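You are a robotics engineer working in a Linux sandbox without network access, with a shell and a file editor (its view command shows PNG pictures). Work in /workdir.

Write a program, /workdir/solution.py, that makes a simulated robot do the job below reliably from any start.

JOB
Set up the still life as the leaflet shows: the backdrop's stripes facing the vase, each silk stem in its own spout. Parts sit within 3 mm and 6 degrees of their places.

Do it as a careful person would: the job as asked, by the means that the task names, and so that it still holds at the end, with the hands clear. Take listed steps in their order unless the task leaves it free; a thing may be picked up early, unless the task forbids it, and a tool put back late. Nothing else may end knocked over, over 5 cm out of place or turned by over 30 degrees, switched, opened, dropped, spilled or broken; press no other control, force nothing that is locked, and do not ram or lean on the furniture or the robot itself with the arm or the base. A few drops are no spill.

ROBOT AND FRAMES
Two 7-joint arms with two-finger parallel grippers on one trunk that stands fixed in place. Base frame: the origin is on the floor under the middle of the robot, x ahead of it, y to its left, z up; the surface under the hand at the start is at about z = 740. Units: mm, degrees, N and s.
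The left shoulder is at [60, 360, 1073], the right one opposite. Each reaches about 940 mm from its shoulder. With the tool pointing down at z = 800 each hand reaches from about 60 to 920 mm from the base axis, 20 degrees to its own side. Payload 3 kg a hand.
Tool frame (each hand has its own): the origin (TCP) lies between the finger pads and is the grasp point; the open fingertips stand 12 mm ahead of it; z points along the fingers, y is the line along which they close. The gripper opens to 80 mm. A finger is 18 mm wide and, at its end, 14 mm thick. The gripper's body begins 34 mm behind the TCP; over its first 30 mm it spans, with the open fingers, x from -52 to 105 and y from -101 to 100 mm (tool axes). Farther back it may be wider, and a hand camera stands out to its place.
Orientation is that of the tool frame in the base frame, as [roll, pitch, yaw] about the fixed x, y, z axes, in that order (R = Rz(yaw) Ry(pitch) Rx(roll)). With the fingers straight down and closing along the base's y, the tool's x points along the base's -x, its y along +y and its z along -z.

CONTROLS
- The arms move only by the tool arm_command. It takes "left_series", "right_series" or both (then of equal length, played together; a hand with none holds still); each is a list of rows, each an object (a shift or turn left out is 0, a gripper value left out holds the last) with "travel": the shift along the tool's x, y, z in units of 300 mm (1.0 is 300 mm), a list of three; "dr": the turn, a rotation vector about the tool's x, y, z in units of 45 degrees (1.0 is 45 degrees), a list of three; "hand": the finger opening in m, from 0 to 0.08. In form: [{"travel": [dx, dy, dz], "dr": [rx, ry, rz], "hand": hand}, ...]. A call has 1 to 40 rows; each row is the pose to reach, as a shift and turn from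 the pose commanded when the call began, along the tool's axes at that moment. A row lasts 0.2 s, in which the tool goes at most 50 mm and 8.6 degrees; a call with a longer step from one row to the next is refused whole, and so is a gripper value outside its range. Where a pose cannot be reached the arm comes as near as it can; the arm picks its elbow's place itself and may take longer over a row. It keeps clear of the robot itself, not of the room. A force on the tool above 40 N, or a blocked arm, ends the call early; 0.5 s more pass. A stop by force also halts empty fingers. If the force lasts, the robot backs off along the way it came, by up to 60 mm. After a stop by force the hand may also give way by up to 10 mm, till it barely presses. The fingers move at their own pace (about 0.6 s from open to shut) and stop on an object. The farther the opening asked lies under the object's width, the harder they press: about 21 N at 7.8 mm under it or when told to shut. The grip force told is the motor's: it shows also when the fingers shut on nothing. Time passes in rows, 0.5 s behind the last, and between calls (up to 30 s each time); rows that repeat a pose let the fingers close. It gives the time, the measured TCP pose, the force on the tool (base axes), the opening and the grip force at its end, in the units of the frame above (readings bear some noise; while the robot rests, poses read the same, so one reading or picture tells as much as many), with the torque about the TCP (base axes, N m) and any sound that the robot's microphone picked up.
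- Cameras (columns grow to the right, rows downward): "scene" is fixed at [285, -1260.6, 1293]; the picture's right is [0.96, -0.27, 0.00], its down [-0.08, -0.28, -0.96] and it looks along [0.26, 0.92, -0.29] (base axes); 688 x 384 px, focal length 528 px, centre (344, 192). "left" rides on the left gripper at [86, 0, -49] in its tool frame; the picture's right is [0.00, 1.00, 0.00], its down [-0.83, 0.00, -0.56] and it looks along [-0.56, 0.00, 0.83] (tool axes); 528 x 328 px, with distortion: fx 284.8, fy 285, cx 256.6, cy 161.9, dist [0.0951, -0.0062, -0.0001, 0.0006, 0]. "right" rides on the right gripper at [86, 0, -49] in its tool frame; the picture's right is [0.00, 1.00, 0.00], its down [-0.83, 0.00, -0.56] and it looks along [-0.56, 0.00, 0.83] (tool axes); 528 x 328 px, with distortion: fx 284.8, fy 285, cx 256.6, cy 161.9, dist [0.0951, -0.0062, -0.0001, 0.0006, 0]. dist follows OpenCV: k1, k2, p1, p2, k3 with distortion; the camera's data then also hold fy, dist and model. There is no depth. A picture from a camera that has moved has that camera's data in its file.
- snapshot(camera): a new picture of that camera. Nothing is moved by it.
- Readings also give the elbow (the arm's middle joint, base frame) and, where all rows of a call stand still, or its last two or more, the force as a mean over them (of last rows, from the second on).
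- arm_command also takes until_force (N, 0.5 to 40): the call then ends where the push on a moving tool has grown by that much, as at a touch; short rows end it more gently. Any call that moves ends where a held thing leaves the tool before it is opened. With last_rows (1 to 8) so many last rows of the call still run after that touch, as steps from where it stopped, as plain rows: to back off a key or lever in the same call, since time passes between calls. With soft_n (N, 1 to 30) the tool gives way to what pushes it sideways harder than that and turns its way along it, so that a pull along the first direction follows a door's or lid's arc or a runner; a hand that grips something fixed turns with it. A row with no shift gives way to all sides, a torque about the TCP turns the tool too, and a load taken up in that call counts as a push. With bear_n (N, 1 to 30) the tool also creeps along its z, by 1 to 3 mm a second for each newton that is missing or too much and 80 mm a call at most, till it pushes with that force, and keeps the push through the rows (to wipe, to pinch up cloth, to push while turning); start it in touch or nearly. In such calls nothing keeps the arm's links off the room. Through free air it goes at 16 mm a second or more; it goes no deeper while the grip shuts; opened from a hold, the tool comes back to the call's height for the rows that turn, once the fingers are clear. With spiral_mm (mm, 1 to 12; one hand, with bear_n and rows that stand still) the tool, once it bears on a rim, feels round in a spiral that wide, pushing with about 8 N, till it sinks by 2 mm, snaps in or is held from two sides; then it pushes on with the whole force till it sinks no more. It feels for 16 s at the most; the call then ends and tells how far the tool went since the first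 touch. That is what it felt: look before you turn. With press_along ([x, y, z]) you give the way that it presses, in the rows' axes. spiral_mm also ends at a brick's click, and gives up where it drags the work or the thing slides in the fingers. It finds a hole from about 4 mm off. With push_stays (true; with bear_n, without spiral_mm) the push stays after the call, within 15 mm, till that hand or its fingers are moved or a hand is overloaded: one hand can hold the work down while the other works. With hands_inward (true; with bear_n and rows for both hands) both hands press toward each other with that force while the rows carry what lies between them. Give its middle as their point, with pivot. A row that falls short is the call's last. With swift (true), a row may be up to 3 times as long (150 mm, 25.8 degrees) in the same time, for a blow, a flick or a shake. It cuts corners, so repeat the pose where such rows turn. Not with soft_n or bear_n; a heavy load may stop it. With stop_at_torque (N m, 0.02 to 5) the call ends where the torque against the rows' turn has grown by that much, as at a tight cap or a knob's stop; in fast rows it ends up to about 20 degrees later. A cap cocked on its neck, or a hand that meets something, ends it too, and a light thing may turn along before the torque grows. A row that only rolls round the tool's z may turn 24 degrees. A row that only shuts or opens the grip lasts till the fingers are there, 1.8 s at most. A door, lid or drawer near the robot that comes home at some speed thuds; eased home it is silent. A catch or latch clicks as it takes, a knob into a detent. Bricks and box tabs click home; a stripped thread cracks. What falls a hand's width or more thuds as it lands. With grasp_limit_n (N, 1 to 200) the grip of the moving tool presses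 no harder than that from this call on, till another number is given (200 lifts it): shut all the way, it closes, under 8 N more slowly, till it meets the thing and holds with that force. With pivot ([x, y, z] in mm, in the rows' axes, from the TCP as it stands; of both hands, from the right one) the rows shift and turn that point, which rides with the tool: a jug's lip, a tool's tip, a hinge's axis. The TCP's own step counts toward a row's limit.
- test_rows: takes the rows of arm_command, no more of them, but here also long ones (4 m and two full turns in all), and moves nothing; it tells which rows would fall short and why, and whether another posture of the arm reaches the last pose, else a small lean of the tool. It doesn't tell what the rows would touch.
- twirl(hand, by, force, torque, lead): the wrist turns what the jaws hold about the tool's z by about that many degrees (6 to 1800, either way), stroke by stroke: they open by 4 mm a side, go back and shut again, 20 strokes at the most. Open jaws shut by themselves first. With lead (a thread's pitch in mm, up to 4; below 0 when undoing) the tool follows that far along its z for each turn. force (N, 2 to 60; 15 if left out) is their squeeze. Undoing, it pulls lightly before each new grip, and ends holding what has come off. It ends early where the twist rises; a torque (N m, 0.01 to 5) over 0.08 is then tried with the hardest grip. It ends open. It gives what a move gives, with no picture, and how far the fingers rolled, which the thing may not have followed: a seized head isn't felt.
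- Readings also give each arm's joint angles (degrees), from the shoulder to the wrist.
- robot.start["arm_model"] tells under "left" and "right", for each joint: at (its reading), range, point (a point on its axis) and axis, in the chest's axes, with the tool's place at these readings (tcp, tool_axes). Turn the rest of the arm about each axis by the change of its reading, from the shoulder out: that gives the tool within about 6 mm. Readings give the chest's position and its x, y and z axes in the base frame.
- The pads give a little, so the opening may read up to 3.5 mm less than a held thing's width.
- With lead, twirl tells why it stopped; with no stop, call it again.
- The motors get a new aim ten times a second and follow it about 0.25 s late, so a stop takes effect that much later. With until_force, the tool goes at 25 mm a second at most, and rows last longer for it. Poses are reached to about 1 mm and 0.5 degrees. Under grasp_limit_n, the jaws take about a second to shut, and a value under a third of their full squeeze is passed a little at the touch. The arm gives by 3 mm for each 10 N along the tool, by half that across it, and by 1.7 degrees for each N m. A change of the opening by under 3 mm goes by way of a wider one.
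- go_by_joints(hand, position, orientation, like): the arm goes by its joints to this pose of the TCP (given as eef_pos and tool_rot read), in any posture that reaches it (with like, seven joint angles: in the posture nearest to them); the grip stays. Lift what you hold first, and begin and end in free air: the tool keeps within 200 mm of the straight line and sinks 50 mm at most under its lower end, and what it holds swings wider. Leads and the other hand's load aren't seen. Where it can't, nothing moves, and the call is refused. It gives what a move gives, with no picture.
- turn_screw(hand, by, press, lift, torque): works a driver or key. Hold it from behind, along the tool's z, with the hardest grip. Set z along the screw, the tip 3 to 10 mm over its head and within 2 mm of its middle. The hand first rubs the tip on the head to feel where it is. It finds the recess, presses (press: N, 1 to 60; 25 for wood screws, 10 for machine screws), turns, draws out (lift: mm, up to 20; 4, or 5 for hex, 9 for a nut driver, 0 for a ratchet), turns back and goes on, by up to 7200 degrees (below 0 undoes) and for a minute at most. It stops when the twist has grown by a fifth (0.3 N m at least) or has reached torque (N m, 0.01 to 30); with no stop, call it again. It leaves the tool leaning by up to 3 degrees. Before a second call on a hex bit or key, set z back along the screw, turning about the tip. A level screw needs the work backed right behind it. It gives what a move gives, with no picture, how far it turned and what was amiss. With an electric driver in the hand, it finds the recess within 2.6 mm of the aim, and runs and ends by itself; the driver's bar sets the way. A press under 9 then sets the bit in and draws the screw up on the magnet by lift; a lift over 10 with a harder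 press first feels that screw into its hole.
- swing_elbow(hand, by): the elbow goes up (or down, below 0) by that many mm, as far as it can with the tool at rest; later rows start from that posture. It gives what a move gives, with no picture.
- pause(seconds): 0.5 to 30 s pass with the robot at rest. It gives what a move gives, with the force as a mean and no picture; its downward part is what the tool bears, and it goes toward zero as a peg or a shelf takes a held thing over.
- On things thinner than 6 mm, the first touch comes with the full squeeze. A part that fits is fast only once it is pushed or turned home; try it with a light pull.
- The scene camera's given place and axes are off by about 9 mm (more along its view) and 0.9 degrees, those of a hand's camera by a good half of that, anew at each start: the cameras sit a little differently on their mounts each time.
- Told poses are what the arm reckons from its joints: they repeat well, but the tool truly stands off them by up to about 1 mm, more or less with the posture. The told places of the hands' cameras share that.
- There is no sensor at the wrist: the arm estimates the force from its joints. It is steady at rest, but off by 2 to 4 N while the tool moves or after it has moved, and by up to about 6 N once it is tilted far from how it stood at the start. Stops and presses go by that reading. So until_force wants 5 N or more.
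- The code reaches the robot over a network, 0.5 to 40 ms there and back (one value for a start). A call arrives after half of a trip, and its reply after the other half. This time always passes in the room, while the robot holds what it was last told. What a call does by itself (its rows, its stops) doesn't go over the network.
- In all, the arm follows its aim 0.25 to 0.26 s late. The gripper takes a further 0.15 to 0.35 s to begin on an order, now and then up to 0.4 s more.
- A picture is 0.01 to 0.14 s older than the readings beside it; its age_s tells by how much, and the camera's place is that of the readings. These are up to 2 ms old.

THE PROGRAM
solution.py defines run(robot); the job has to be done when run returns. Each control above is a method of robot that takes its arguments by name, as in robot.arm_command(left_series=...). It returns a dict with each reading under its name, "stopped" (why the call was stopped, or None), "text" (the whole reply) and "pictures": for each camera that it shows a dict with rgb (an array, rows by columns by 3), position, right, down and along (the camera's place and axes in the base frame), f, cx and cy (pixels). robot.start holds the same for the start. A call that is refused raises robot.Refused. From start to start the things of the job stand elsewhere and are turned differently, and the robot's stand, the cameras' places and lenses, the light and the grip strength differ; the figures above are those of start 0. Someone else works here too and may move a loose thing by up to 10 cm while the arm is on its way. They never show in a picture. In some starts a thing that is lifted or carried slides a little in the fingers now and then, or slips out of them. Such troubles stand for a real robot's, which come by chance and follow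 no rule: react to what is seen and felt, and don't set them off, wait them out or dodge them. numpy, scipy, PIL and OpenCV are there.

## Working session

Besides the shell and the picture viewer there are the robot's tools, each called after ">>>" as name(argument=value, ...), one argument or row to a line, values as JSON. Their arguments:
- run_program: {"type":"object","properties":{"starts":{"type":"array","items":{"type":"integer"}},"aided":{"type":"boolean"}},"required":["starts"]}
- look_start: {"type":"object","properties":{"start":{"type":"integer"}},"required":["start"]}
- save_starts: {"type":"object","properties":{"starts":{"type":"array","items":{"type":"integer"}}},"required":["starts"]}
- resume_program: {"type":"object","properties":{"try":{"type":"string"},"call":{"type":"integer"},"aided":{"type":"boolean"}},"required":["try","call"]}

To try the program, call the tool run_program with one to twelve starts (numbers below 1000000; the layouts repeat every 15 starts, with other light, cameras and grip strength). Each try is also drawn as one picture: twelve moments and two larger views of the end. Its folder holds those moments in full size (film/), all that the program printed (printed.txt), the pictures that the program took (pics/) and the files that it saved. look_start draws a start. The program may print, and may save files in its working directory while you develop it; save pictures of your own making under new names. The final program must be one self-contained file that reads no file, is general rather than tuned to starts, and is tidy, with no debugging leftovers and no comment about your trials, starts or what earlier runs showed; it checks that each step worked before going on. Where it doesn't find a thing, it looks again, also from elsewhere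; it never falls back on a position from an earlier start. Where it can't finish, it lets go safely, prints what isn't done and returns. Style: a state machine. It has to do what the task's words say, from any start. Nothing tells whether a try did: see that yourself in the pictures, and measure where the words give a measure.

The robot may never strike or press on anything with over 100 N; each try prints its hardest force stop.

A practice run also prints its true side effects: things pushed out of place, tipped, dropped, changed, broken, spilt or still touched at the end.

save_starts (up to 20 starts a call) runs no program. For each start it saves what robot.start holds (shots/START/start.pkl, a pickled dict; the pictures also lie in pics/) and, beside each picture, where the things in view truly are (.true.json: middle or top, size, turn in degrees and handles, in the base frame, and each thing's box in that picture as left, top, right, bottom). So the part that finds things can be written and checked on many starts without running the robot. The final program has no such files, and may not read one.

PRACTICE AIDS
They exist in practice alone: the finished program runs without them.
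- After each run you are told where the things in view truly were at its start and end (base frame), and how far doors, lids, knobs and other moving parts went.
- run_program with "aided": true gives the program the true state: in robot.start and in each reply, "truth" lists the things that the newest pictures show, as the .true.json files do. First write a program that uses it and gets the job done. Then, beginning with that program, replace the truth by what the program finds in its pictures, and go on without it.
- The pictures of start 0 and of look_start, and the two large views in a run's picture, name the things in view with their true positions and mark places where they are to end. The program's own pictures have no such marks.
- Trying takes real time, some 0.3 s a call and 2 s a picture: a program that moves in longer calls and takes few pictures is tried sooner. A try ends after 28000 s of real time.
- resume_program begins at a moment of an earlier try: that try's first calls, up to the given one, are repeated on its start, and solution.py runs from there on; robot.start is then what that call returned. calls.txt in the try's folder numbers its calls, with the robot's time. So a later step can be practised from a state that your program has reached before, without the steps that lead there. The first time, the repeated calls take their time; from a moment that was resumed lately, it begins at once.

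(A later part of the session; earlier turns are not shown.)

```bash
cd /workdir/dev; cat src/a_head.py src/b_arm.py
```

```text
"""Sets up the still life in the leaflet's order: backdrop, vase, lid, rose, daisy, poppy, sprig, fern.

Units are mm, degrees and N. A pose is a 4 x 4 matrix in the base frame.
"""
import contextlib
import copy
import itertools

import cv2
import numpy as np
from scipy.ndimage import map_coordinates
from scipy.spatial.distance import cdist
from scipy.spatial.transform import Rotation

X, Y, Z = np.eye(3)
HANDS = ("left", "right")


class Trouble(Exception):
    """A step did not work out."""


class Barred(Trouble):
    """The robot would not make a move."""


# ---------------------------------------------------------------- geometry

def norm(v):
    return np.linalg.norm(v, axis=-1)


def unit(v):
    v = np.asarray(v, float)
    return v / np.maximum(norm(v), 1e-9)[..., None]


def turn(axis, deg):
    """Rotation matrices about one unit axis, for an angle or an array of angles."""
    x, y, z = axis
    k = np.array([[0, -z, y], [z, 0, -x], [-y, x, 0.0]])
    a = np.radians(deg)[..., None, None] if np.ndim(deg) else np.radians(deg)
    return np.eye(3) + np.sin(a) * k + (1 - np.cos(a)) * (k @ k)


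def from_rotvec(v):
    return Rotation.from_rotvec(v, degrees=True).as_matrix()


def rotvec(R):
    return Rotation.from_matrix(R[:3, :3]).as_rotvec(degrees=True)


def pose(p=(0, 0, 0), R=np.eye(3)):
    T = np.eye(4)
    T[:3, :3], T[:3, 3] = R, p
    return T


def inv(T):
    return np.linalg.inv(T)


def apply(T, points):
    return np.asarray(points, float) @ T[:3, :3].T + T[:3, 3]


def shifted(T, by):
    return pose(T[:3, 3] + by, T[:3, :3])


def axes(z, x):
    """The rotation with this z axis and its x axis as near to x as can be."""
    z = unit(z)
    x = unit(x - z * np.dot(x, z))
    return np.c_[x, np.cross(z, x), z]


def angle(a, b):
    return np.degrees(np.arccos(np.clip(np.sum(unit(a) * unit(b), -1), -1, 1)))


def gap(A, B):
    """Distance and angle between two poses."""
    return norm(A[:3, 3] - B[:3, 3]), norm(rotvec(A[:3, :3].T @ B[:3, :3]))


def between(A, B, s):
    return pose(A[:3, 3] + s * (B[:3, 3] - A[:3, 3]), A[:3, :3] @ from_rotvec(s * rotvec(inv(A) @ B)))


def line(a, b, step):
    a, b = np.asarray(a, float), np.asarray(b, float)
    return np.linspace(a, b, max(2, int(np.ceil(norm(b - a) / step)) + 1))


def oval(rx, ry, z, n=32):
    a = np.linspace(0, 2 * np.pi, n, endpoint=False)
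    return np.c_[rx * np.cos(a), ry * np.sin(a), np.full(n, float(z))]


def corners(low, high):
    return np.array(list(itertools.product(*zip(low, high))), float)


def lattice(low, high, step):
    spans = [np.linspace(a, b, int(np.ceil((b - a) / step)) + 1) for a, b in zip(low, high)]
    return np.stack(np.meshgrid(*spans, indexing="ij"), -1).reshape(-1, len(spans))


# ---------------------------------------------------------------- the arms

def angle_about(axis, a, b):
    a = a - (a @ axis)[..., None] * axis
    b = b - (b @ axis)[..., None] * axis
    return np.degrees(np.arctan2(np.cross(a, b) @ axis, (a * b).sum(-1)))


def two_turns(w1, w2, a, b):
    """Both pairs of angles with turn(w1, t1) turn(w2, t2) a = b, for axes square to each other."""
    a = a + 0 * b
    u, v = b @ w1, a @ w2
    rest = (b * b).sum(-1) - u * u - v * v
    side = np.sqrt(np.where(rest >= 0, rest, np.nan))
    for sign in (1, -1):
        mid = u[..., None] * w1 + v[..., None] * w2 + sign * side[..., None] * np.cross(w1, w2)
        yield angle_about(w1, mid, b), angle_about(w2, a, mid)


class Chain:
    """The joints of one arm, kept as they stand when all read zero."""

    # Balls round the links: link, place from the shoulder (y to the inner side), radius.
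    BALLS = np.array([
        (0, 0, 0, -290, 105), (0, 0, 0, -190, 75), (0, 0, 0, -100, 70), (0, 0, 55, 0, 72), (0, 0, -55, 0, 72),
        (1, 0, 0, 90, 70), (1, 0, 0, 160, 64), (2, 10, 0, 230, 66), (2, 82, 52, 316, 64), (2, 82, -52, 316, 64),
        (3, 30, 0, 380, 68), (3, 0, 0, 440, 62), (4, 0, 15, 500, 60), (4, 0, 55, 560, 50), (4, 0, 75, 620, 45),
        (4, 0, 68, 700, 58), (5, 0, 0, 700, 58), (5, -45, 0, 700, 56), (5, -88, 0, 680, 52), (5, -88, 0, 725, 50)])

    def __init__(self, model, chest):
        self.limits = np.array(model["range"])
        self.axis = unit(np.array(model["axis"]) @ chest[:3, :3].T)
        self.point = apply(chest, model["point"])
        tool = chest @ pose(model["tcp"], axes(model["tool_axes"][2], np.array(model["tool_axes"][0])))
        R, t = self.links(-np.array(model["at"]))
        self.axis = np.einsum("kij,kj->ki", R, self.axis)
        self.point = np.einsum("kij,kj->ki", R, self.point) + t
        self.tool = pose(t[6], R[6]) @ tool
        self.ball_link = self.BALLS[:, 0].astype(int)
        self.ball_place = self.point[0] + self.BALLS[:, 1:4] * [1, -np.sign(self.point[0, 1]), 1]

    def links(self, q):
        q = np.asarray(q, float)
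        R, t, Rs, ts = np.eye(3), np.zeros(3), [], []
        for k in range(7):
            S = turn(self.axis[k], q[..., k])
            t = t + (R @ (self.point[k] - S @ self.point[k])[..., None])[..., 0]
            R = R @ S
            Rs.append(R), ts.append(t)
        return np.stack(Rs, -3), np.stack(ts, -2)

    def place(self, q):
        """The tool's place and axes and the middles of the balls, for rows of joint angles."""
        R, t = self.links(q)
        balls = np.einsum("nkij,kj->nki", R[:, self.ball_link], self.ball_place) + t[:, self.ball_link]
        return R[:, 6] @ self.tool[:3, 3] + t[:, 6], R[:, 6] @ self.tool[:3, :3], balls

    def tool_at(self, q):
        p, R, _ = self.place(np.array([q]))
        return pose(p[0], R[0])

    def slack(self, q):
        """Degrees left to the nearest joint stop or to the stretched arm."""
        ends = np.minimum(q - self.limits[:, 0], self.limits[:, 1] - q).min(-1)
        return np.minimum(ends, q[..., 3] - 33)

    def wrists(self, poses):
        """For each tool pose, the wrist's place nearest to the shoulder, and how much farther the arm could stretch."""
        c, way = self.point, poses[:, :3, 2]
        flange = poses[:, :3, 3] - (self.tool[2, 3] - c[4, 2]) * way
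        wrist = flange + norm(c[6, :2] - c[4, :2]) * unit(np.cross(np.cross(way, c[0] - flange), way))
        return wrist, norm(c[3] - c[0]) + norm(c[4] - c[3]) - norm(wrist - c[0])

    def postures(self, T):
        """All joint angles that put the tool at T, for a range of angles of the last joint."""
        w, c = self.axis, self.point
        q7 = np.arange(*self.limits[6], 3.0)
        whole = T @ inv(self.tool)
        R6 = whole[:3, :3] @ turn(w[6], -q7)
        wrist = apply(whole, c[6]) + R6 @ (c[4] - c[6])
        a, b = c[4] - c[3], c[0] - c[3]
        cos = (a @ a + b @ b - norm(wrist - c[0]) ** 2) / (2 * norm(a) * norm(b))
        q4 = (angle_about(w[3], a, b) - np.degrees(np.arccos(np.where(abs(cos) < 1, cos, np.nan)))) % 360
        R4 = turn(w[3], q4)
        from_wrist = np.einsum("kji,kj->ki", R6, c[0] - wrist)
        from_forearm = np.einsum("kji,j->ki", R4, b) - a
        found = []
        for q5, q6 in two_turns(w[4], w[5], from_wrist, from_forearm):
            R3 = R6 @ turn(w[5], -q6) @ turn(w[4], -q5) @ R4.transpose(0, 2, 1)
            for q1, q2 in two_turns(w[0], w[1], w[2], R3 @ w[2]):
                rest = turn(w[1], -q2) @ turn(w[0], -q1) @ R3
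                found.append(np.c_[q1, q2, angle_about(w[2], w[1], rest @ w[1]), q4, q5, q6, q7])
        q = np.concatenate(found)
        q = q[np.isfinite(q).all(1)]
        return q[self.slack(q) > 4]

    def follow(self, q, T):
        """The posture at T that the arm slides into from q, or None."""
        p, R, _ = self.place(np.array([q]))
        for _ in range(8):
            Rs, ts = self.links(q)
            axis = np.einsum("kij,kj->ki", Rs, self.axis)
            arm = p[0] - np.einsum("kij,kj->ki", Rs, self.point) - ts
            J = np.r_[np.radians(np.cross(axis, arm)).T, 5 * axis.T]
            error = np.r_[T[:3, 3] - p[0], 5 * rotvec(T[:3, :3] @ R[0].T)]
            if norm(error) < 0.5:
                return q if self.slack(q) > 3 else None
            q = q + np.clip(J.T @ np.linalg.solve(J @ J.T + 0.02 * np.eye(6), error), -12, 12)
            p, R, _ = self.place(np.array([q]))
        return None


def balls(points, radius):
    points = np.reshape(points, (-1, 3))
    return np.c_[points, np.full(len(points), float(radius))]


NOTHING = np.zeros((0, 4))
PALM = np.concatenate([
    balls(lattice((0, -81, -100), (0, 81, -54), 23), 21), balls(lattice((-12, -78, -40), (12, 78, -40), 24), 6),
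    balls(lattice((-40, -6, -74), (-40, 6, -54), 20), 14), balls(line((35, 0, -92), (75, 0, -74), 15), 9),
    balls((93, 0, -66), 22), balls([(0, 0, -122), (0, 0, -155)], 46), balls([(0, 68, -135), (0, -68, -135)], 26)])
FINGER = np.concatenate([balls(lattice((-5.3, 4, -4), (5.3, 10, 8), 6), 4),
                         balls([(0, 10, -11), (0, 14, -19), (0, 16, -28)], 10)])
TOOL_DOWN = axes(-Z, -X)
CAMERA = pose((86, 0, -49), axes((-0.5625, 0, 0.8268), Y))


def finger_balls(opening):
    finger = FINGER + [0, opening / 2, 0, 0]
    return np.r_[finger, finger * [1, -1, 1, 1]]


def hand_balls(opening, load=NOTHING):
    return np.concatenate([PALM, finger_balls(opening), load])


def block(T, low, high, rounding=0.0):
    """An obstacle: a box in the frame T, grown all round by rounding."""
    low, high = np.array(low, float), np.array(high, float)
    return T @ pose((low + high) / 2), (high - low) / 2, rounding


class Space:
    """What an arm has to keep clear of: blocks, and balls for the other arm."""

    def __init__(self, blocks, others=NOTHING):
        self.blocks, self.others = list(blocks), others
        self.axes = np.concatenate([b[0][:3, :3] for b in blocks], axis=1).astype(np.float32)
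        self.offsets = np.concatenate([b[0][:3, 3] @ b[0][:3, :3] for b in blocks]).astype(np.float32)
        self.halves = np.concatenate([b[1] for b in blocks]).astype(np.float32)
        self.rounding = np.array([b[2] for b in blocks], np.float32)

    def distance(self, points, spare=0.0):
        """From each point to the nearest thing; the other arm counts as spare mm nearer."""
        flat = points.reshape(-1, 3).astype(np.float32)
        d = np.abs(flat @ self.axes - self.offsets) - self.halves
        x, y, z = d[:, 0::3], d[:, 1::3], d[:, 2::3]
        outside = np.sqrt(np.maximum(x, 0) ** 2 + np.maximum(y, 0) ** 2 + np.maximum(z, 0) ** 2)
        d = (outside + np.minimum(np.maximum(np.maximum(x, y), z), 0) - self.rounding).min(1)
        if len(self.others):
            d = np.minimum(d, (cdist(flat, self.others[:, :3]) - self.others[:, 3]).min(1) - spare)
        return d.reshape(points.shape[:-1])

    def around(self, points, reach):
        """The same without the blocks that are far from all these points."""
        low, high = points.min(0), points.max(0)
        near = [b for b in self.blocks
                if norm(np.maximum(abs(apply(inv(b[0]), (low + high) / 2)) - b[1], 0)) < reach + norm(high - low) / 2 + b[2]]
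        return Space(near or self.blocks, self.others)

    def hand_room(self, poses, hand):
        poses, rooms = np.reshape(poses, (-1, 4, 4)), []
        for some in np.array_split(poses, len(poses) * len(hand) // 8000 + 1):
            points = hand[:, :3] @ some[:, :3, :3].transpose(0, 2, 1) + some[:, None, :3, 3]
            rooms.append((self.distance(points, 15) - hand[:, 3]).min(1))
        return np.concatenate(rooms)

    def hidden(self, eyes, targets, short=25):
        """For each eye, the share of the targets with something in between."""
        eyes, which = np.unique(np.round(eyes), axis=0, return_inverse=True)
        shares = []
        for eye in eyes:
            ends = targets + unit(eye - targets) * short
            points = ends + np.linspace(0, 1, 40)[:, None, None] ** 1.5 * (eye - ends)
            shares.append(np.mean(self.distance(points).min(0) < 2.5))
        return np.array(shares)[which.ravel()]


class Arm:
    """One arm with its hand and camera: its readings, its planning and its moves."""

    WEIGHTS = np.array([1.5, 1.5, 1.2, 1.2, 0.7, 0.7, 0.4])

    def __init__(self, robot, name, readings):
        self.robot, self.name, self.readings = robot, name, readings
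        chest = pose(readings["chest position"], np.array(readings["chest axes"]).T)
        self.chain = Chain(robot.start["arm_model"][name], chest)
        self.mount, self.white = np.eye(4), np.ones(3)
        self.load = NOTHING
        self.settled, self.aim, self.home = True, self.T, self.q
        self.random = np.random.default_rng(0)

    @property
    def T(self):
        R = Rotation.from_euler("xyz", self.readings[self.name + "_tool_rot"], degrees=True).as_matrix()
        return pose(self.readings[self.name + "_eef_pos"], R)

    @property
    def q(self):
        return np.array(self.readings[self.name + "_joint angles"])

    @property
    def opening(self):
        return self.readings[self.name + "_opening"]

    @property
    def hand(self):
        return hand_balls(self.opening, self.load)

    def body(self, q=None, hand=None):
        """Balls round the whole arm."""
        hand = self.hand if hand is None else hand
        p, R, links = self.chain.place(np.array([self.q if q is None else q]))
        return np.r_[np.c_[links[0], Chain.BALLS[:, 4]], np.c_[hand[:, :3] @ R[0].T + p[0], hand[:, 3]]]

    def link_room(self, q, space):
        """How far the links keep from the room, and the hand with its load from its own arm."""
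        p, R, links = self.chain.place(q)
        radii = Chain.BALLS[:, 4]
        room = (space.distance(links[:, 5:], 15) - radii[5:]).min(1)
        tips = np.r_[[(0, 85, -75), (0, -85, -75), (93, 0, -66), (0, 0, 0)], self.load[::len(self.load) // 12 + 1, :3]]
        tips = tips @ R.transpose(0, 2, 1) + p[:, None]
        own = norm(tips[:, :, None] - links[:, None, :16]) - radii[:16] - 35
        wrist = norm(links[:, 15:, None] - links[:, None, :6]) - radii[:6] - 70
        return np.minimum(room, np.minimum(own.min((1, 2)), wrist.min((1, 2))))

    def room(self, q, space, hand):
        p, R, _ = self.chain.place(q)
        points = hand[:, :3] @ R.transpose(0, 2, 1) + p[:, None]
        return np.minimum(self.link_room(q, space), (space.distance(points, 15) - hand[:, 3]).min(1))

    def posture(self, poses, space, near=None, margin=6, key=0):
        """The best postures for going through these poses in straight lines, and their cost. key: the tightest pose."""
        q = self.chain.postures(poses[key])
        if not len(q):
            return None
        near = self.q if near is None else near
        room = self.link_room(q, space)
        wrist_line = np.maximum(0, 14 - abs(q[:, 5])) * np.maximum(0, 1 - abs(abs(q[:, 4]) - 90) / 40)
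        cost = (0.25 * norm((q - near) * self.WEIGHTS) + 2.5 * np.maximum(0, 25 - self.chain.slack(q))
                + np.maximum(0, 50 - room) + 4 * np.maximum(0, 16 - room) + 0.15 * abs(q[:, 2]) + 0.1 * abs(q[:, 0])
                + 2 * wrist_line)
        tried = []
        for k in np.argsort(cost):
            if room[k] < margin or any(norm(q[k] - other) < 25 for other in tried):
                continue
            tried.append(q[k])
            before, after = self.trace(q[k], poses[key::-1]), self.trace(q[k], poses[key:])
            if before is not None and after is not None:
                path = np.r_[before[:0:-1], after]
                if self.link_room(path, space).min() > min(room[k], max(margin, 12)) - 3:
                    return path, cost[k] + 2 * max(0, 15 - self.chain.slack(path).min())
            if len(tried) > 3:
                break
        return None

    def trace(self, q, poses):
        path = [q]
        for A, B in zip(poses, poses[1:]):
            distance, turned = gap(A, B)
            for s in np.linspace(0, 1, int(max(distance / 40, turned / 12)) + 2)[1:]:
                q = self.chain.follow(path[-1], between(A, B, s))
                if q is None or abs(q - path[-1]).max() > 28:
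                    return None
                path.append(q)

    def route(self, goal, space, bounds=None):
        """Postures to go through by the joints, as far from everything as can be found.

        bounds: two corners of a box in which the load is to stay, if it can.
        """
        hand, start = self.hand, self.q
        ends = np.array([start, goal])
        tight = self.room(ends, space, hand)

        def load_at(q):
            p, R, _ = self.chain.place(q)
            return R @ self.load[:, :3].mean(0) + p

        def free(a, b, margin):
            q = np.linspace(a, b, int(norm((b - a) * self.WEIGHTS) / 2.5) + 2)
            if bounded and not (abs(load_at(q) - (box.max(0) + box.min(0)) / 2) < np.ptp(box, axis=0) / 2 + 15).all():
                return False
            away = norm((q[:, None] - ends) * self.WEIGHTS)
            need = np.minimum(margin, (tight - 3 + 0.8 * away).min(1))
            return all((self.room(q[k::4], space, hand) > need[k::4]).all() for k in range(min(4, len(q))))

        attempts = [(35, 120, False), (22, 400, False), (12, 700, False)]
        if bounds is not None:
            box, attempts = np.r_[bounds, load_at(ends)], [(35, 120, True), (22, 400, True)] + attempts[1:]
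        for margin, tries, bounded in attempts:
            path = ends if free(start, goal, margin) else self.grow(ends, lambda a, b: free(a, b, margin), tries)
            if path is not None:
                short = [0]
                while short[-1] < len(path) - 1:
                    later = range(len(path) - 1, short[-1], -1)
                    short.append(next(k for k in later if k == short[-1] + 1 or free(path[short[-1]], path[k], margin)))
                return [path[k] for k in short[1:]]
        return None

    def grow(self, ends, free, tries):
        """Grows a tree of free joint moves from either end till the two meet."""
        trees = [[(end, None)] for end in ends]
        for tree in trees:
            T = self.chain.tool_at(tree[0][0])
            for by in (70 * Z, 140 * Z - 30 * X, 240 * Z - 70 * X, -80 * T[:3, 2], 60 * Z - 140 * T[:3, 2]):
                path = self.trace(tree[0][0], [T, shifted(T, by)])
                if path is not None and free(path[0], path[-1]):
                    tree.append((path[-1], 0))
        pairs = sorted(itertools.product(*(range(len(tree)) for tree in trees)), key=sum)[1:]
        low, high = self.chain.limits.T + [[8], [-8]]
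        for k in range(tries):
            if pairs:
                meeting = pairs.pop(0)
            else:
                one, other = trees[k % 2], trees[1 - k % 2]
                aim = ends[0] + self.random.random() * (ends[1] - ends[0]) + self.random.normal(0, 15 + k / 12, 7)
                aim = np.clip(aim, np.maximum(low, [-999, -999, -999, 42, -999, -999, -999]), high)
                parent = np.argmin([norm((q - aim) * self.WEIGHTS) for q, _ in one])
                step = aim - one[parent][0]
                q = one[parent][0] + step * min(1, 45 / norm(step * self.WEIGHTS))
                if not free(one[parent][0], q):
                    continue
                one.append((q, parent))
                meeting = (len(one) - 1, np.argmin([norm((x - q) * self.WEIGHTS) for x, _ in other]))[::1 - 2 * (k % 2)]
            if free(trees[0][meeting[0]][0], trees[1][meeting[1]][0]):
                halves = [[], []]
                for half, tree, node in zip(halves, trees, meeting):
                    while node is not None:
                        half.append(tree[node][0])
                        node = tree[node][1]
                return halves[0][::-1] + halves[1]
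        return None

    def note(self, reply):
        self.readings.update({k: v for k, v in reply.items() if k != "pictures"})
        return reply.get("stopped")

    def travel(self, route, T):
        """Goes through free air along a route that ends at the pose T.

        A load goes in short swings, since on long ones the robot may choose a way of its own.
        """
        stops = []
        for a, b in zip([self.q] + route, route):
            count = int(abs(b - a).max() // 45) + 1 if len(self.load) else 1
            stops += list(np.linspace(a, b, count + 1)[1:])
        for q in stops[:-1]:
            self.swing(q, self.chain.tool_at(q))
        self.swing(route[-1], T)

    def swing(self, q, T, splits=3):
        start = self.q
        if abs(q - start).max() < 0.3:
            return
        try:
            orientation = Rotation.from_matrix(T[:3, :3]).as_euler("xyz", degrees=True)
            stopped = self.note(self.robot.go_by_joints(
                hand=self.name, position=T[:3, 3].tolist(), orientation=orientation.tolist(), like=q.tolist()))
        except self.robot.Refused as why:
            if not splits:
                raise Barred(f"the {self.name} arm refuses a move: {why}")
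            middle = (start + q) / 2
            self.swing(middle, self.chain.tool_at(middle), splits - 1)
            return self.swing(q, T, splits - 1)
        self.settled, self.aim = False, self.T if stopped else T
        if stopped or gap(self.T, T)[0] > 10:
            raise Trouble(f"the {self.name} arm was stopped on its way: {stopped}")

    def slide(self, *poses, speed=100, opening=None, hold=0, **options):
        """Moves the tool through poses in straight lines; returns why it was stopped, if it was."""
        path = []
        for A, B in zip((self.aim,) + poses, poses):
            distance, turned = gap(A, B)
            count = int(np.ceil(max(distance / (0.2 * speed), turned / min(7.5, 0.06 * speed), 1)))
            path += [between(A, B, (k + 1) / count) for k in range(count)]
        while len(path) + hold > 40:
            path = path[::-2][::-1]
        rows = [{"travel": (T[:3, 3] / 300).tolist(), "dr": (rotvec(T) / 45).tolist()}
                for T in inv(self.aim) @ np.array(path + path[-1:] * hold)]
        if opening is not None:
            rows[0]["hand"] = float(np.clip(opening, 0, 80)) / 1000
        stopped = self.note(self.robot.arm_command(**{self.name + "_series": rows}, **options))
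        if stopped and "on the row's line" in stopped:
            passed = [between(A, B, s) for A, B in zip([self.aim] + path, path) for s in np.linspace(0, 1, 9)]
            self.aim = min(passed, key=lambda T: norm(T[:3, 3] - self.T[:3, 3]))
        else:
            self.aim = self.T if stopped else poses[-1]
        self.settled = hold >= 3 and not stopped
        return stopped

    def aiming_at(self, T):
        """The pose to ask for so that the tool, which hangs a little askew, comes to T."""
        return pose(T[:3, 3], (self.aim @ inv(self.T) @ T)[:3, :3])

    def grip(self, opening):
        self.slide(self.aim, opening=opening, hold=4)
        return self.opening

    def settle(self):
        if not self.settled:
            self.note(self.robot.pause(seconds=0.5))
            self.settled = True

    def look(self, blocks, spheres):
        """A picture from the hand at rest, without what these things and its own fingers cover."""
        self.settle()
        view = View(self.robot.snapshot(camera=self.name)["pictures"][self.name], self.mount, self.white)
        view.cover(blocks)
        for side in (1, -1):
            for low, high in (((-10, -1, -7), (10, 16, 13)), ((-11, 4, -40), (11, 28, -5))):
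                view.open_to[view.hull(apply(self.T, (corners(low, high) + Y * self.opening / 2) * [1, side, 1]), 4)] = 0
        return view.behind(spheres)
```

```bash
cd /workdir/dev; cat src/c_view.py src/d_parts.py | head -c 29000
```

```text
# ---------------------------------------------------------------- pictures and model fitting

# Hues: shares of red over green and of green over blue, the distances at which they fade, pixels to grow by.
HUES = {"rose": (0.25, -0.08, 0.07, 0.11, 0), "poppy": (0.28, 0.18, 0.08, 0.14, 0), "daisy": (0.08, 0.27, 0.05, 0.1, 1),
        "fern": (-0.19, 0.17, 0.07, 0.12, 0), "sprig": (-0.065, 0.3, 0.06, 0.11, 0), "china": (0.004, 0.008, 0.016, 0.03, 0)}


def ramp(x, zero, one):
    return np.clip((x - zero) / (one - zero), 0, 1)


class View:
    """One picture with its camera. Colours are balanced so that the stage is neutral."""

    def __init__(self, picture, mount=np.eye(4), white=np.ones(3)):
        self.raw = picture["rgb"].astype(np.float32)
        self.white = np.asarray(white, np.float32)
        self.told = pose(picture["position"], axes(picture["along"], np.array(picture["right"], float)))
        self.T = self.told @ mount
        self.f = np.array([picture["f"], picture.get("fy", picture["f"])])
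        self.centre = np.array([picture["cx"], picture["cy"]])
        self.dist = np.array(picture.get("dist", np.zeros(5)), float)
        self.size = np.array(self.raw.shape[1::-1])
        self.open_to = np.full(self.raw.shape[:2], 1e4, np.float32)
        self.channels = {}

    @property
    def eye(self):
        return self.T[:3, 3]

    def carried(self, motion):
        """The same picture as a view of a thing that has made this motion since."""
        view = copy.copy(self)
        view.T = motion @ self.T
        return view

    def behind(self, spheres):
        """The same view without what these balls cover."""
        view = copy.copy(self)
        view.open_to = self.open_to.copy()
        depth = self.depth(spheres[:, :3])
        for k in np.nonzero(depth > spheres[:, 3] + 10)[0]:
            middle = np.clip(self.project(spheres[k, :3]), -3000, 3000).astype(int)
            mask = cv2.circle(np.zeros(self.open_to.shape, np.uint8), middle.tolist(),
                              int(self.f[0] * spheres[k, 3] / depth[k] + 2), 1, -1)
            np.minimum(view.open_to, depth[k] - spheres[k, 3], out=view.open_to, where=mask > 0)
        return view

    def depth(self, points):
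        return (points - self.eye) @ self.T[:3, 2]

    def project(self, points):
        c = (np.asarray(points, float) - self.eye) @ self.T[:3, :3]
        z = np.maximum(c[..., 2], 1.0)
        x, y = c[..., 0] / z, c[..., 1] / z
        r = np.minimum(x * x + y * y, 2.0)
        k1, k2, p1, p2, k3 = self.dist
        g = 1 + r * (k1 + r * (k2 + r * k3))
        bent = [x * g + 2 * p1 * x * y + p2 * (r + 2 * x * x), y * g + p1 * (r + 2 * y * y) + 2 * p2 * x * y]
        return np.stack(bent, -1) * self.f + self.centre

    def rays(self, pixels):
        K = np.array([[self.f[0], 0, self.centre[0]], [0, self.f[1], self.centre[1]], [0, 0, 1]])
        flat = cv2.undistortPoints(np.asarray(pixels, float).reshape(-1, 1, 2), K, self.dist).reshape(-1, 2)
        return unit(np.c_[flat, np.ones(len(flat))] @ self.T[:3, :3].T)

    def at(self, image, pixels):
        return map_coordinates(image, [pixels[..., 1], pixels[..., 0]], order=1, mode="nearest")

    def shows(self, pixels, depth):
        """Which points lie in the picture with no known thing before them."""
        inside = ((pixels >= 2) & (pixels < self.size - 3)).all(-1) & (depth > 30)
        i = np.where(inside[..., None], pixels + 0.5, 0).astype(int)
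        return inside & (self.open_to[i[..., 1], i[..., 0]] > depth)

    def sample(self, image, points):
        """The picture's values at these points, and which of them are in view."""
        pixels = self.project(points)
        i = np.clip(pixels + 0.5, 0, self.size - 1).astype(int)
        return image[i[..., 1], i[..., 0]], self.shows(pixels, self.depth(points))

    def hull(self, points, border):
        """The pixels that a convex thing covers."""
        points, mask = points[self.depth(points) > 5], np.zeros(self.open_to.shape, np.uint8)
        if len(points) > 2:
            hull = cv2.convexHull(np.clip(self.project(points), -3000, 3000).astype(np.int32))
            cv2.polylines(cv2.fillConvexPoly(mask, hull, 1), [hull], True, 1, 2 * border + 1)
        return mask > 0

    def cover(self, blocks):
        """Notes how far the view is open before it meets these blocks."""
        rays = self.rays(lattice((0, 0), self.size - 1, 3))
        reach = np.full(len(rays), 1e4)
        for T, half, _ in blocks:
            start, way = apply(inv(T), self.eye), rays @ T[:3, :3] + 1e-9
            one, two = (-half - start) / way, (half - start) / way
            enter, leave = np.minimum(one, two).max(1), np.maximum(one, two).min(1)
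            reach = np.where((enter < leave) & (enter > 0), np.minimum(reach, enter + 14), reach)
        reach = (reach * (rays @ self.T[:3, 2])).reshape(-(-(self.size[0] - 1) // 3) + 1, -1).T
        self.open_to = np.minimum(self.open_to, cv2.resize(cv2.dilate(reach.astype(np.float32), None), tuple(self.size)))

    def channel(self, name):
        """A picture of how much each pixel has of one colour, little changed by shade."""
        if name not in self.channels:
            r, g, b = cv2.GaussianBlur(self.raw / self.white, (0, 0), 0.6).transpose(2, 0, 1)
            total = r + g + b + 30
            if name in HUES:
                red, yellow, near, far, grown = HUES[name]
                image = ramp(np.hypot((r - g) / total - red, (g - b) / total - yellow), far, near)
                self.channels[name] = cv2.dilate(image, None, iterations=grown)
            else:
                self.channels[name] = {
                    "dark": lambda: -0.3 * np.log(total),
                    "white": lambda: 0.3 * np.log((np.minimum(np.minimum(r, g), b) + 20) / (np.median(b) + 20)),
                    "blue": lambda: (b - (r + g) / 2) / total,
                    "green": lambda: (g - np.maximum(r, b)) / total,
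                    "yellow": lambda: (np.minimum(r, g) - b) / total,
                    "stalk": lambda: ramp(cv2.dilate(self.channel("green"), None), 0.01, 0.045),
                    "glaze": lambda: ramp(self.channel("blue"), 0.08, 0.16),
                }[name]()
        return self.channels[name]


class Shape:
    """A part's looks: convex pieces whose outline shows in one colour, and marks on it.

    A mark is (points, colour, width, facing): a band of that width, or with width 0 an edge
    with the colour on its left as seen from the side it faces.
    """

    def __init__(self, pieces, colour, marks=(), step=4.0):
        self.pieces, self.colour, self.marks, self.step = pieces, colour, marks, step

    def outline(self, view, T):
        """Points on the outline, with the outward direction in the picture."""
        hulls, found = [], []
        for piece in self.pieces:
            points = apply(T, piece)
            pixels = view.project(points)
            order = cv2.convexHull(pixels.astype(np.float32), returnPoints=False)[:, 0]
            ring = points[np.r_[order, order[0]]]
            hulls.append(np.cross(ring[:-1] - view.eye, ring[1:] - view.eye))
            run = np.r_[0, np.cumsum(norm(np.diff(ring, axis=0)))]
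            stops = np.arange(self.step / 2, run[-1], self.step)
            k = np.searchsorted(run, stops) - 1
            along = unit(ring[k + 1] - ring[k])
            found.append((ring[k] + along * (stops - run[k])[:, None], along))
        points, along = (np.concatenate(x) for x in zip(*found))
        sight = points - view.eye
        beside = sight + 0.4 * unit(np.cross(along, sight))
        covered = np.any([(beside @ planes.T > 0).all(1) for planes in hulls], axis=0)
        return points[~covered], -along[~covered]

    def features(self, view, T):
        if self.pieces:
            yield (*self.outline(view, T), self.colour, 0)
        for points, colour, width, facing in self.marks:
            points, along = apply(T, points[0]), points[1] @ T[:3, :3].T
            seen = unit(view.eye - points) @ (T[:3, :3] @ facing) > 0.2
            yield points[seen], along[seen], colour, width


class Rod(Shape):
    """A green stem along z between two heights, with some leaf blades. Its ends count if they are its true ends."""

    def __init__(self, low, high, tip=False, neck=False, blades=()):
        super().__init__(blades, "green", step=3)
        self.heights = np.arange(low + 2, high - 1, 2.0)
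        self.ends = [(low, -1)] * tip + [(high, 1)] * neck

    def features(self, view, T):
        axis = T[:3, 2]
        middles = T[:3, 3] + self.heights[:, None] * axis
        side = STEM_RADIUS * unit(np.cross(axis, middles - view.eye))
        points, along = [middles + side, middles - side], [-axis + 0 * side, axis + 0 * side]
        for height, outward in self.ends:
            sight = unit(T[:3, 3] + height * axis - view.eye)
            side = unit(np.cross(axis, sight))
            if outward < 0 or sight @ axis > -0.35:
                rim = 1.6 * np.sign(sight @ axis) * np.cross(side, axis) * (outward < 0)
                points.append(T[:3, 3] + height * axis + rim + np.linspace(-0.6, 0.6, 4)[:, None] * side)
                along.append(np.tile(outward * side, (4, 1)))
        yield np.concatenate(points), np.concatenate(along), "green", 0
        yield from super().features(view, T)


def curve(*strands):
    """Points along some polylines, with their directions."""
    return (np.concatenate([(s[1:] + s[:-1]) / 2 for s in strands]),
            np.concatenate([unit(np.diff(s, axis=0)) for s in strands]))


def loop(points):
    return np.r_[points, points[:1]]


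def feel_edges(view, points, along, colour, width, reach):
    """Looks across each model point for its edge or band, up to reach pixels away.

    Returns the points in view, the pixels' change across the edge per mm, the offsets and strengths.
    """
    pixels = view.project(points)
    seen = view.shows(pixels, view.depth(points))
    points, along, pixels = points[seen], along[seen], pixels[seen]
    tangent = unit(view.project(points + 0.1 * along) - pixels)
    normal = np.c_[-tangent[:, 1], tangent[:, 0]]
    slope = np.stack([((view.project(points + 0.1 * e) - pixels) * normal).sum(1) for e in np.eye(3)], 1) / 0.1
    steps = np.arange(-reach - 0.5, reach + 0.6, 0.5)
    spots = pixels[:, None] + steps[None, :, None] * normal[:, None]
    image = view.channel(colour)

    def profile(offset):
        at = spots + (normal * np.reshape(offset, (-1, 1)))[:, None]
        return sum(view.at(image, at + s * tangent[:, None]) for s in (-1, 0, 1)) / 3

    if width:
        half = np.maximum(width / 2 * norm(slope), 0.9)
        fall, rise = profile(half - 1) - profile(half + 1), profile(1 - half) - profile(-half - 1)
        response = (fall + rise) / 2 - 0.25 * abs(fall - rise)
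    else:
        response = profile(-1) - profile(1)
    response = response * view.shows(spots, view.depth(points)[:, None] - 30 * (view.depth(points)[:, None] > 90))
    best = np.argmax((response * (1 - 0.4 * (steps / (reach + 0.5)) ** 2))[:, 1:-1], 1) + 1
    a, b, c = (response[np.arange(len(points)), best + k] for k in (-1, 0, 1))
    bend = np.minimum(a + c - 2 * b, -1e-9)
    offset = steps[best] + 0.5 * np.clip((a - c) / (2 * bend), -1, 1)
    return points, slope, offset, np.maximum(b, 0)


def measure(shape, T, view, reach):
    found = [feel_edges(view, *feature, reach) for feature in shape.features(view, T)]
    weights = [np.minimum(f[3] / max(np.quantile(f[3], 0.5), 0.008), 1) ** 2 if len(f[3]) else f[3] for f in found]
    points, slope, offset, strength = (np.concatenate(x) for x in zip(*found))
    return points, slope, offset, np.concatenate(weights) * np.where(strength > 0.012, 1, 0.15)


def edges_met(shape, T, view):
    """For each point of a shape that is in view, whether its edge is found there."""
    _, _, offset, weight = measure(shape, T, view, 2)
    return (abs(offset) < 1.0) & (weight > 0.15)


def fit(shape, T, views, spread, reaches=(8, 5, 3, 2, 2), wobble=0.0, mount=None):
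    """Moves a shape from T onto its edges in the views; returns its pose and the share of edges met.

    spread: how far it may be off, along and about its own axes. wobble: how far each camera may be
    off its told place; the views are corrected. mount: how far all may be off alike on their mount.
    """
    sway = [wobble] * 3 + [wobble / 6] * 3
    sigma = np.maximum(np.r_[spread, np.zeros(6) if mount is None else mount, sway * len(views)], 1e-4)
    x = np.zeros(len(sigma))
    start, placed, share = T, [v.T for v in views], 0.0
    for reach in reaches:
        rows, offsets, weights = [], [], []
        for k, view in enumerate(views):
            points, slope, offset, weight = measure(shape, T, view, reach)
            J = np.zeros((len(points), len(x)))
            for first, frame, sign in ((0, T, 1), (6, view.T, -1), (12 + 6 * k, view.T, -1)):
                J[:, first:first + 3] = sign * slope @ frame[:3, :3]
                J[:, first + 3:first + 6] = sign * np.radians(np.cross(points - frame[:3, 3], slope) @ frame[:3, :3])
            rows.append(J), offsets.append(offset), weights.append(weight)
        J, offset, weight = np.concatenate(rows), np.concatenate(offsets), np.concatenate(weights)
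        if len(J) < 8:
            return T, 0.0
        step = np.zeros(len(x))
        for scale in np.geomspace(reach, reach / 5, 5):
            w = weight / (1 + ((offset - J @ step) / scale) ** 2) ** 2 / (0.5 + scale) ** 2
            step = np.linalg.solve((J.T * w) @ J + np.diag(sigma ** -2.0), (J.T * w) @ offset - x / sigma ** 2)
        x += step
        moves = [pose(m[:3], from_rotvec(m[3:])) for m in x.reshape(-1, 6)]
        T = start @ moves[0]
        for view, before, move in zip(views, placed, moves[2:]):
            view.T = before @ moves[1] @ move
        share = float(np.mean((abs(offset - J @ step) < 1.0) & (weight > 0.15)))
    if mount is not None:
        return T, share, moves[1]
    return T, share


def evidence(views, poses, probes):
    """For each pose, how well the colours at its probe points bear it out. A probe is (points, colour, weight)."""
    poses, score = np.asarray(poses), np.zeros(len(poses))
    for points, colour, weight in probes:
        places = points @ poses[:, :3, :3].transpose(0, 2, 1) + poses[:, None, :3, 3]
        middles = places.mean(1)
        total, count = np.zeros(places.shape[:2]), np.zeros(places.shape[:2])
        for view in views:
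            near = (abs(view.project(middles) - view.centre) < view.size / 2 + 90).all(1)
            values, seen = view.sample(view.channel(colour), places[near])
            total[near] += values * seen
            count[near] += seen
        score = score + weight * (total / (count + 0.5)).mean(1)
    return score


def peaks(poses, scores, count, apart):
    """The best poses that keep apart from each other."""
    scores, best = scores.copy(), []
    while len(best) < count and scores.max() > 0:
        best.append(poses[np.argmax(scores)])
        scores[norm(poses[:, :3, 3] - best[-1][:3, 3]) < apart] = 0
    return best


def spread_out(frame, low, high, step, yaws=(0,)):
    """Upright poses all over a box."""
    places = lattice(low, high, step)
    poses = np.repeat(np.array([pose(R=turn(Z, yaw)) for yaw in yaws])[:, None], len(places), 1)
    poses[:, :, :3, 3] = places
    return frame @ poses.reshape(-1, 4, 4)


# ---------------------------------------------------------------- the parts

# The stage's frame: the middle of its top, x toward the slot, y to the left, z up.
STAGE_HEIGHT = 768.0
BOARD_LEVEL, TABLE_LEVEL, RAIL_TOP = -16.0, -28.0, 22.0
STEM_RADIUS, SPOUT_DEPTH = 2.2, 29.0
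RING = pose((-22, 0, 0))
SLOT = pose((58, 0, 0))
HOLDER = pose((-50, 335.5, BOARD_LEVEL), turn(Z, 90) @ turn(Y, 2))
RACK_HOLES = np.array([(x, 225, -12) for x in (70, 10, -50, -110, -170)], float)
BOARD = ((-220, -380, -30), (120, 380, BOARD_LEVEL))
PLINTH = ((-75, -140, -20), (75, 140, 0))
ON_TABLE = [BOARD, PLINTH, ((50, -136, 0), (67, 136, RAIL_TOP)), ((-46, -40, 0), (2, 40, 5)),
            ((-200, 200, -20), (100, 250, 24)), ((-188, 326, -20), (88, 346, 8))]
ROOM = [((-262, -502, -100), (450, 1600, TABLE_LEVEL)), ((-390, 503, -100), (450, 1600, TABLE_LEVEL)),
        ((-120, 700, -30), (450, 1600, 70)), ((200, 750, -30), (450, 1600, 260)), ((445, -2000, -800), (900, 2000, 1500))]
LEAFLET_LEAN = pose(R=turn(Y, 36))
ROBOT_BASE = block(np.eye(4), (-400, -560, 0), (240, 560, 745))
HALF_TURN = pose(R=turn(Z, 180))
ROLLS = [pose(R=turn(Z, roll)) for roll in range(0, 360, 6)]

# The lid's frame: the middle of its plug's underside, y along the row. A spout's: its mouth, z outward.
SPOUTS = {name: pose((0, side * y, z), turn(X, -side * lean)) for name, side, y, z, lean in (
    ("rose", 1, 0, 46.1, 0), ("daisy", 1, 23.5, 44.8, 18), ("poppy", -1, 23.5, 44.8, 18),
    ("sprig", -1, 44.2, 40.8, 36), ("fern", 1, 44.2, 40.8, 36))}


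def stage_shape():
    lines = []
    for side, k in itertools.product((1, -1), range(-5, 6)):
        t = np.arange(-20, 20) * 0.17 + 0.08
        p = np.c_[45.8 + 45.5 * t, 9.9 + 44.95 * (k + side * t), 0 * t]
        plain = (abs(p[:, 0] + 14) < 56) & (abs(p[:, 1]) < 135) & (norm((p - RING[:3, 3]) / [36, 54, 1]) > 1)
        lines += [p[i:i + 2] for i in np.nonzero(plain[1:] & plain[:-1])[0]]
    return Shape([corners((-75, -140, BOARD_LEVEL), (75, 140, 0)), corners((50, -135.5, 0), (66.3, 135.5, RAIL_TOP))],
                 "white", [(curve(*lines), "dark", 1, Z),
                           (curve(line((58, -125, 21), (58, 125, 21), 6)), "dark", 4, Z),
                           (curve(loop(apply(RING, oval(24.5, 40.6, 2.6, 48)))), "dark", 6, Z)], step=6)


STAGE = stage_shape()
LEAFLET = Shape([apply(LEAFLET_LEAN, corners((0, -210, 0), (0.5, 210, 328)))], "white", step=8)


class Grip:
    """A family of holds, each a tool pose in a part's frame with a cost, less those that come too near some blocks.

    The fingers come and go at opening; they are told squeeze, and then have to read within width.
    """

    def __init__(self, holds, opening, width, squeeze=0, blocks=None, hand=None):
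        self.opening, self.width, self.squeeze = opening, width, squeeze
        self.holds, self.costs = (np.array(x, float) for x in zip(*holds))
        if blocks:
            room = Space(blocks).hand_room(self.holds, hand_balls(opening) if hand is None else hand)
            self.holds, self.costs = self.holds[room > 1.5], (self.costs + 2 * np.maximum(0, 6 - room))[room > 1.5]


class Part:
    """A loose part, all in its own frame.

    shape, probes: its looks. boxes: its bulk, as (low, high, rounding). twins: turns that leave it alike.
    grips: the first takes it to its seat; the others serve only to put it aside.
    base, seat: what it belongs on, and where. entry: the poses that lead into the seat, with at most push newtons;
    it counts as entered within slack of the last. nudges: the shifts to try where it catches on the way.
    easing: the steps by which the fingers let go. tolerance: the distance and angle within which it is left in its seat.
    foot: the points to be watched meanwhile, best from this distance and elevation. rest: how it is laid down.
    has_play: it can be set straight in its seat. sunk_shape: its looks with the lower end in a hole, if they differ.
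    """

    twins, rest, peek, push, slack = [np.eye(4), HALF_TURN], pose(1.5 * Z), np.zeros(3), 7, 2.5
    sunk_shape, ends, pusher, has_play, is_leaf = None, None, None, False, False
    hover, tolerance, easing = 25, (2.5, 3.5), (3.2,)
    nudges = [0.9 * way for way in (X, -X, Y, -Y)]

    def __init__(self, height):
        self.middle = height / 2 * Z
        self.balls = np.concatenate([balls(lattice(low, high, max(1.2 * r, 4 if low[:2] == high[:2] else 18)), r)
                                     for low, high, r in self.boxes])

    def blocks(self, T=np.eye(4)):
        return [block(T, *box) for box in self.boxes]

    def balls_at(self, T):
        return np.c_[apply(T, self.balls[:, :3]), self.balls[:, 3]]

    def sharpened(self, T, views, loose):
        """A pose that fits the whole shape, made more exact by the clearest edges."""
        return T

    def believed(self, seen, reckoned):
        """Where it is in the hand, from what the pictures show and what the hold lets one expect."""
        return seen

    def resting(self, T):
        """The pose in which to let go of it, once it is pushed home at T."""
        return T

    def settled(self, T):
        """How it comes to lie when it is let go at T over the board."""
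        return T

    def misfit(self, T, seat):
        """How far and by how many degrees it is off a seat."""
        return min((gap(T @ twin, seat) for twin in self.twins), key=lambda off: off[1])


class Backdrop(Part):
    """Its frame: the middle of its lower edge, with the stripes facing -x.

    It enters the slot corner first. The slot has play, so it has to be left balanced on its edge.
    """

    base, seat, twins, rest, peek = "stage", SLOT, [np.eye(4)], None, -45 * X
    boxes, hover, easing, has_play = [((0, -128, 2), (0, 128, 248), 2)], 40, (3.2, 6.5), True
    foot, watching, tolerance = lattice((-4, -125, 30), (-4, 125, 130), 125), (300, 25, 60), (1.8, 2.0)
    nudges = [by * X for by in (-0.8, 0.8, -1.6, 1.6)] + [1.5 * Y, -1.5 * Y]
    entry = [pose((back, 130 - inward, height), turn(X, -tilt)) @ pose(-130 * Y) for back, inward, height, tilt in (
        (0, 3, 29, 2), (0, 3, 15, 2), (0, -0.7, 15, 2), (0, -0.7, 14, 0), (0, 0, 8, 0), (0, 0, -1.5, 0))]

    def __init__(self):
        self.shape, self.sunk_shape = self.face(0), self.face(RAIL_TOP + 2)
        self.ends = [(lattice((-2, -124, low), (-2, 124, low + 2), 62), "daisy", weight)
                     for low, weight in ((1, 1), (-3, -1), (247, 1), (251, -1))]
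        self.probes = [(lattice((-2, -124, 50), (-2, 124, 236), 62), "daisy", 1.6),
                       (lattice((-2, -93, 50), (-2, 93, 236), 62), "daisy", -1)]
        super().__init__(250)
        holds = [(pose((0, y, z), turn(X, -lean) @ axes(-Z, side * Y)), 0.4 * y + 1.5 * (z - 228) + 0.3 * lean)
                 for y, z, lean, side in itertools.product((0, 30, 60, 90), (228, 234), (0, 15, 25, 35), (1, -1))]
        self.grips = [Grip(holds, 22, (1.2, 4.5), blocks=self.blocks(pose(2 * Z)), hand=PALM)]

    @staticmethod
    def face(low):
        """The edges of the card and of its stripes, from this height on."""
        rim = [(-1.5, -130, low), (-1.5, -130, 250), (-1.5, 130, 250), (-1.5, 130, low)] + [(-1.5, -130, 0)] * (low == 0)
        edges = [line(a, b, 8) for a, b in zip(rim, rim[1:])]
        for y, side in itertools.product((-92.7, -30.9, 30.9, 92.7), (1, -1)):
            edges.append(line((-1.5, y + 10.7 * side, low + 4), (-1.5, y + 10.7 * side, 246), 12)[::side])
        return Shape([], "", [(curve(*edges), "yellow", 0, -X)])

    def believed(self, seen, reckoned):
        """Across the card, the fingers tell as much as the pictures."""
        return seen @ pose(0.6 * apply(inv(seen) @ reckoned, 228 * Z) * X)

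    def misfit(self, T, seat):
        """The slot holds its foot, so its lean tells best how far its middle is off."""
        off = inv(seat) @ T
        return max(norm(off[:3, 3] * [0.4, 0.5, 1]), abs(off[0, :3] @ self.middle)), gap(T, seat)[1]


class Vase(Part):
    """Its frame: the middle of its foot, y along its length. The fingers hold it from inside."""

    base, seat, entry, push = "stage", RING, [pose(11 * Z), pose(1.2 * Z)], 6
    nudges = [1.6 * way for way in (Y, -Y, X, -X)]
    grips = [Grip([(pose(84 * Z, TOOL_DOWN), 0)], 12, (36, 44.2), squeeze=45)]
    foot, watching = lattice((-15, -35, 15), (-15, 35, 70), 35), (260, 25, 80)
    boxes = [((0, -18, 18), (0, 18, 24), 18), ((0, -28, 40), (0, 28, 60), 27.5), ((-12, -35, 78), (12, 35, 78), 10)]

    def __init__(self):
        rings = [oval(b, a, z) for z, a, b in ((0, 36, 18.5), (4, 36, 18.5), (10, 40.2, 20.2), (20, 47.2, 23.5),
                                               (30, 52.5, 26), (42, 55, 27.5), (55, 53.8, 26.8), (68, 50.6, 25),
                                               (78, 45.3, 22.2), (88, 45.1, 22))]
        self.mouth = Shape([], "", [(curve(loop(oval(17.9, 41.1, 88, 96))), "dark", 0, Z)])
        self.shape = Shape([np.r_[a, b] for a, b in zip(rings, rings[1:])], "blue", self.mouth.marks, step=3)
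        self.probes = [(np.r_[oval(18, 44, 40, 10), oval(14, 36, 78, 8)], "glaze", 2), (oval(42, 70, 45, 16), "glaze", -1)]
        super().__init__(88)

    def sharpened(self, T, views, loose):
        if angle(T[:3, 2], Z) > 5:
            return T
        upright = pose(apply(T, 88 * Z) - 88 * Z, axes(Z, T[:3, 0]))
        return fit(self.mouth, upright, views, (loose, loose, loose / 3, 0, 0, loose), (4, 3, 2, 2))[0]

    def believed(self, seen, reckoned):
        """The fingers centre it more exactly than its glossy outline shows."""
        off = seen[:3, 3] - reckoned[:3, 3]
        return seen if norm(off[:2]) > 4 or angle(seen[:3, 2], reckoned[:3, 2]) > 4 else shifted(reckoned, off[2] * Z)


class Lid(Part):
    """It is held by an outer spout, with the hand's body turned away from the backdrop."""

    base, seat, entry, push = "vase", pose(80.5 * Z), [pose(13 * Z), pose(0.7 * Z)], 6
    foot, watching = lattice((-18, -35, -5), (-18, 35, 35), 35), (220, 15, 80)
    boxes = [((-14, -37, 7), (14, 37, 7), 7), ((0, -26, 20), (0, 26, 30), 6.5), ((0, -42, 36), (0, 42, 39), 7)]

    def __init__(self):
        tubes = [apply(S, np.r_[oval(6.6, 6.6, 0, 16), oval(6.6, 6.6, -35, 16)]) for S in SPOUTS.values()]
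        bores = [(curve(loop(apply(S, oval(3, 3, -1.6, 10)))), "dark", 0, S[:3, 2]) for S in SPOUTS.values()]
        self.shape = Shape([np.r_[oval(23.4, 46.5, 7.3), oval(23.4, 46.5, 13.4)]] + tubes, "white", bores, step=2.5)
        inside, outside = np.r_[oval(15, 36, 13, 10), [apply(S, -8 * Z) for S in SPOUTS.values()]], oval(42, 66, 8, 16)
        self.probes = [(inside, "china", 1.6), (outside, "china", -1), (inside, "white", 2), (outside, "white", -2)]
        super().__init__(46)
        others = [block(S, -30 * Z, -6.5 * Z, 6.5) for name, S in SPOUTS.items() if name != "fern"] + self.blocks()[:1]
        spare = [(SPOUTS["fern"] @ self.spout_hold(roll, lean), 15 + 0.2 * abs(lean))
                 for roll in range(-60, 61, 15) for lean in range(-80, 81, 20)]
        spare = Grip(spare, 20, (9, 17), blocks=others)
        middle = [(SPOUTS["rose"] @ self.spout_hold(0, lean), 10 + 0.3 * abs(lean)) for lean in range(-40, 41, 20)]
        self.grips = [Grip(self.both_ways([(SPOUTS["fern"] @ self.spout_hold(-45, 30), 0)]), 21, (9, 17)),
                      Grip(self.both_ways([*zip(spare.holds, spare.costs), *middle]), 20, (9, 17))]

    @staticmethod
    def spout_hold(roll, lean):
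        R = turn(Z, roll) @ axes(-Z, Y) @ turn(Y, lean)
        return pose(-R @ (-1.5, 0, 1), R)

    @staticmethod
    def both_ways(holds):
        mirror = np.diag([1.0, -1, 1, 1])
        return [(g @ half, cost) for hold, cost in holds for g in (hold, mirror @ hold @ mirror) for half in Part.twins]


class Stem(Part):
    """A silk stem. Its frame: its tip, z toward its head."""

    base, entry, rest = "lid", [pose((SPOUT_DEPTH + 5) * Z), pose(0.5 * Z)], pose(4 * Z, turn(Y, 81))
    easing, has_play, slack = (), True, 5
    foot, watching, tolerance = line((SPOUT_DEPTH - 6) * Z, (SPOUT_DEPTH + 40) * Z, 10), (200, 10, 80), (3.5, 5.5)

    def __init__(self, name, bare, length, head, probes, blades=()):
        self.bare, self.length, self.is_leaf = bare, length, bool(blades)
        self.seat = SPOUTS[name] @ pose(-SPOUT_DEPTH * Z)
        self.shape = Rod(0, bare, True, not blades, blades)
        self.boxes = [((0, 0, 2), (0, 0, bare), STEM_RADIUS), *head]
        self.probes = [(line(4 * Z, (bare - 4) * Z, 5), "stalk", 1), (line(-6 * Z, -14 * Z, 4), "stalk", -0.3), *probes]
        self.ends = [(line(Z, 5 * Z, 1), "stalk", 1), (line(-Z, -5 * Z, 1), "stalk", -1)]
        if not blades:
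            self.ends += [(bare * Z - 1.2 * points, colour, weight) for points, colour, weight in self.ends]
        super().__init__(length)
        self.sunk_shape = Rod(SPOUT_DEPTH + 2, bare, False, not blades, blades)

    @staticmethod
    def holds(heights, rolls, leans, depths, turns=(0,)):
        """Holds from the side, with the stem so deep between the fingertips. Unturned, the camera is toward its tip."""
        for height, roll, lean, depth, turned in itertools.product(heights, rolls, leans, depths, turns):
            R = turn(Z, roll) @ axes(X, -Z) @ turn(Y, lean) @ turn(Z, turned)
            yield pose(height * Z - (12 - depth) * R[:, 2], R), 0.35 * (11 - depth) ** 2

    def stalk_grip(self, holds):
        return Grip(holds, 11, (1.8, 6.5), blocks=self.blocks()[1:])


class Flower(Stem):
    twins = ROLLS

    de
```

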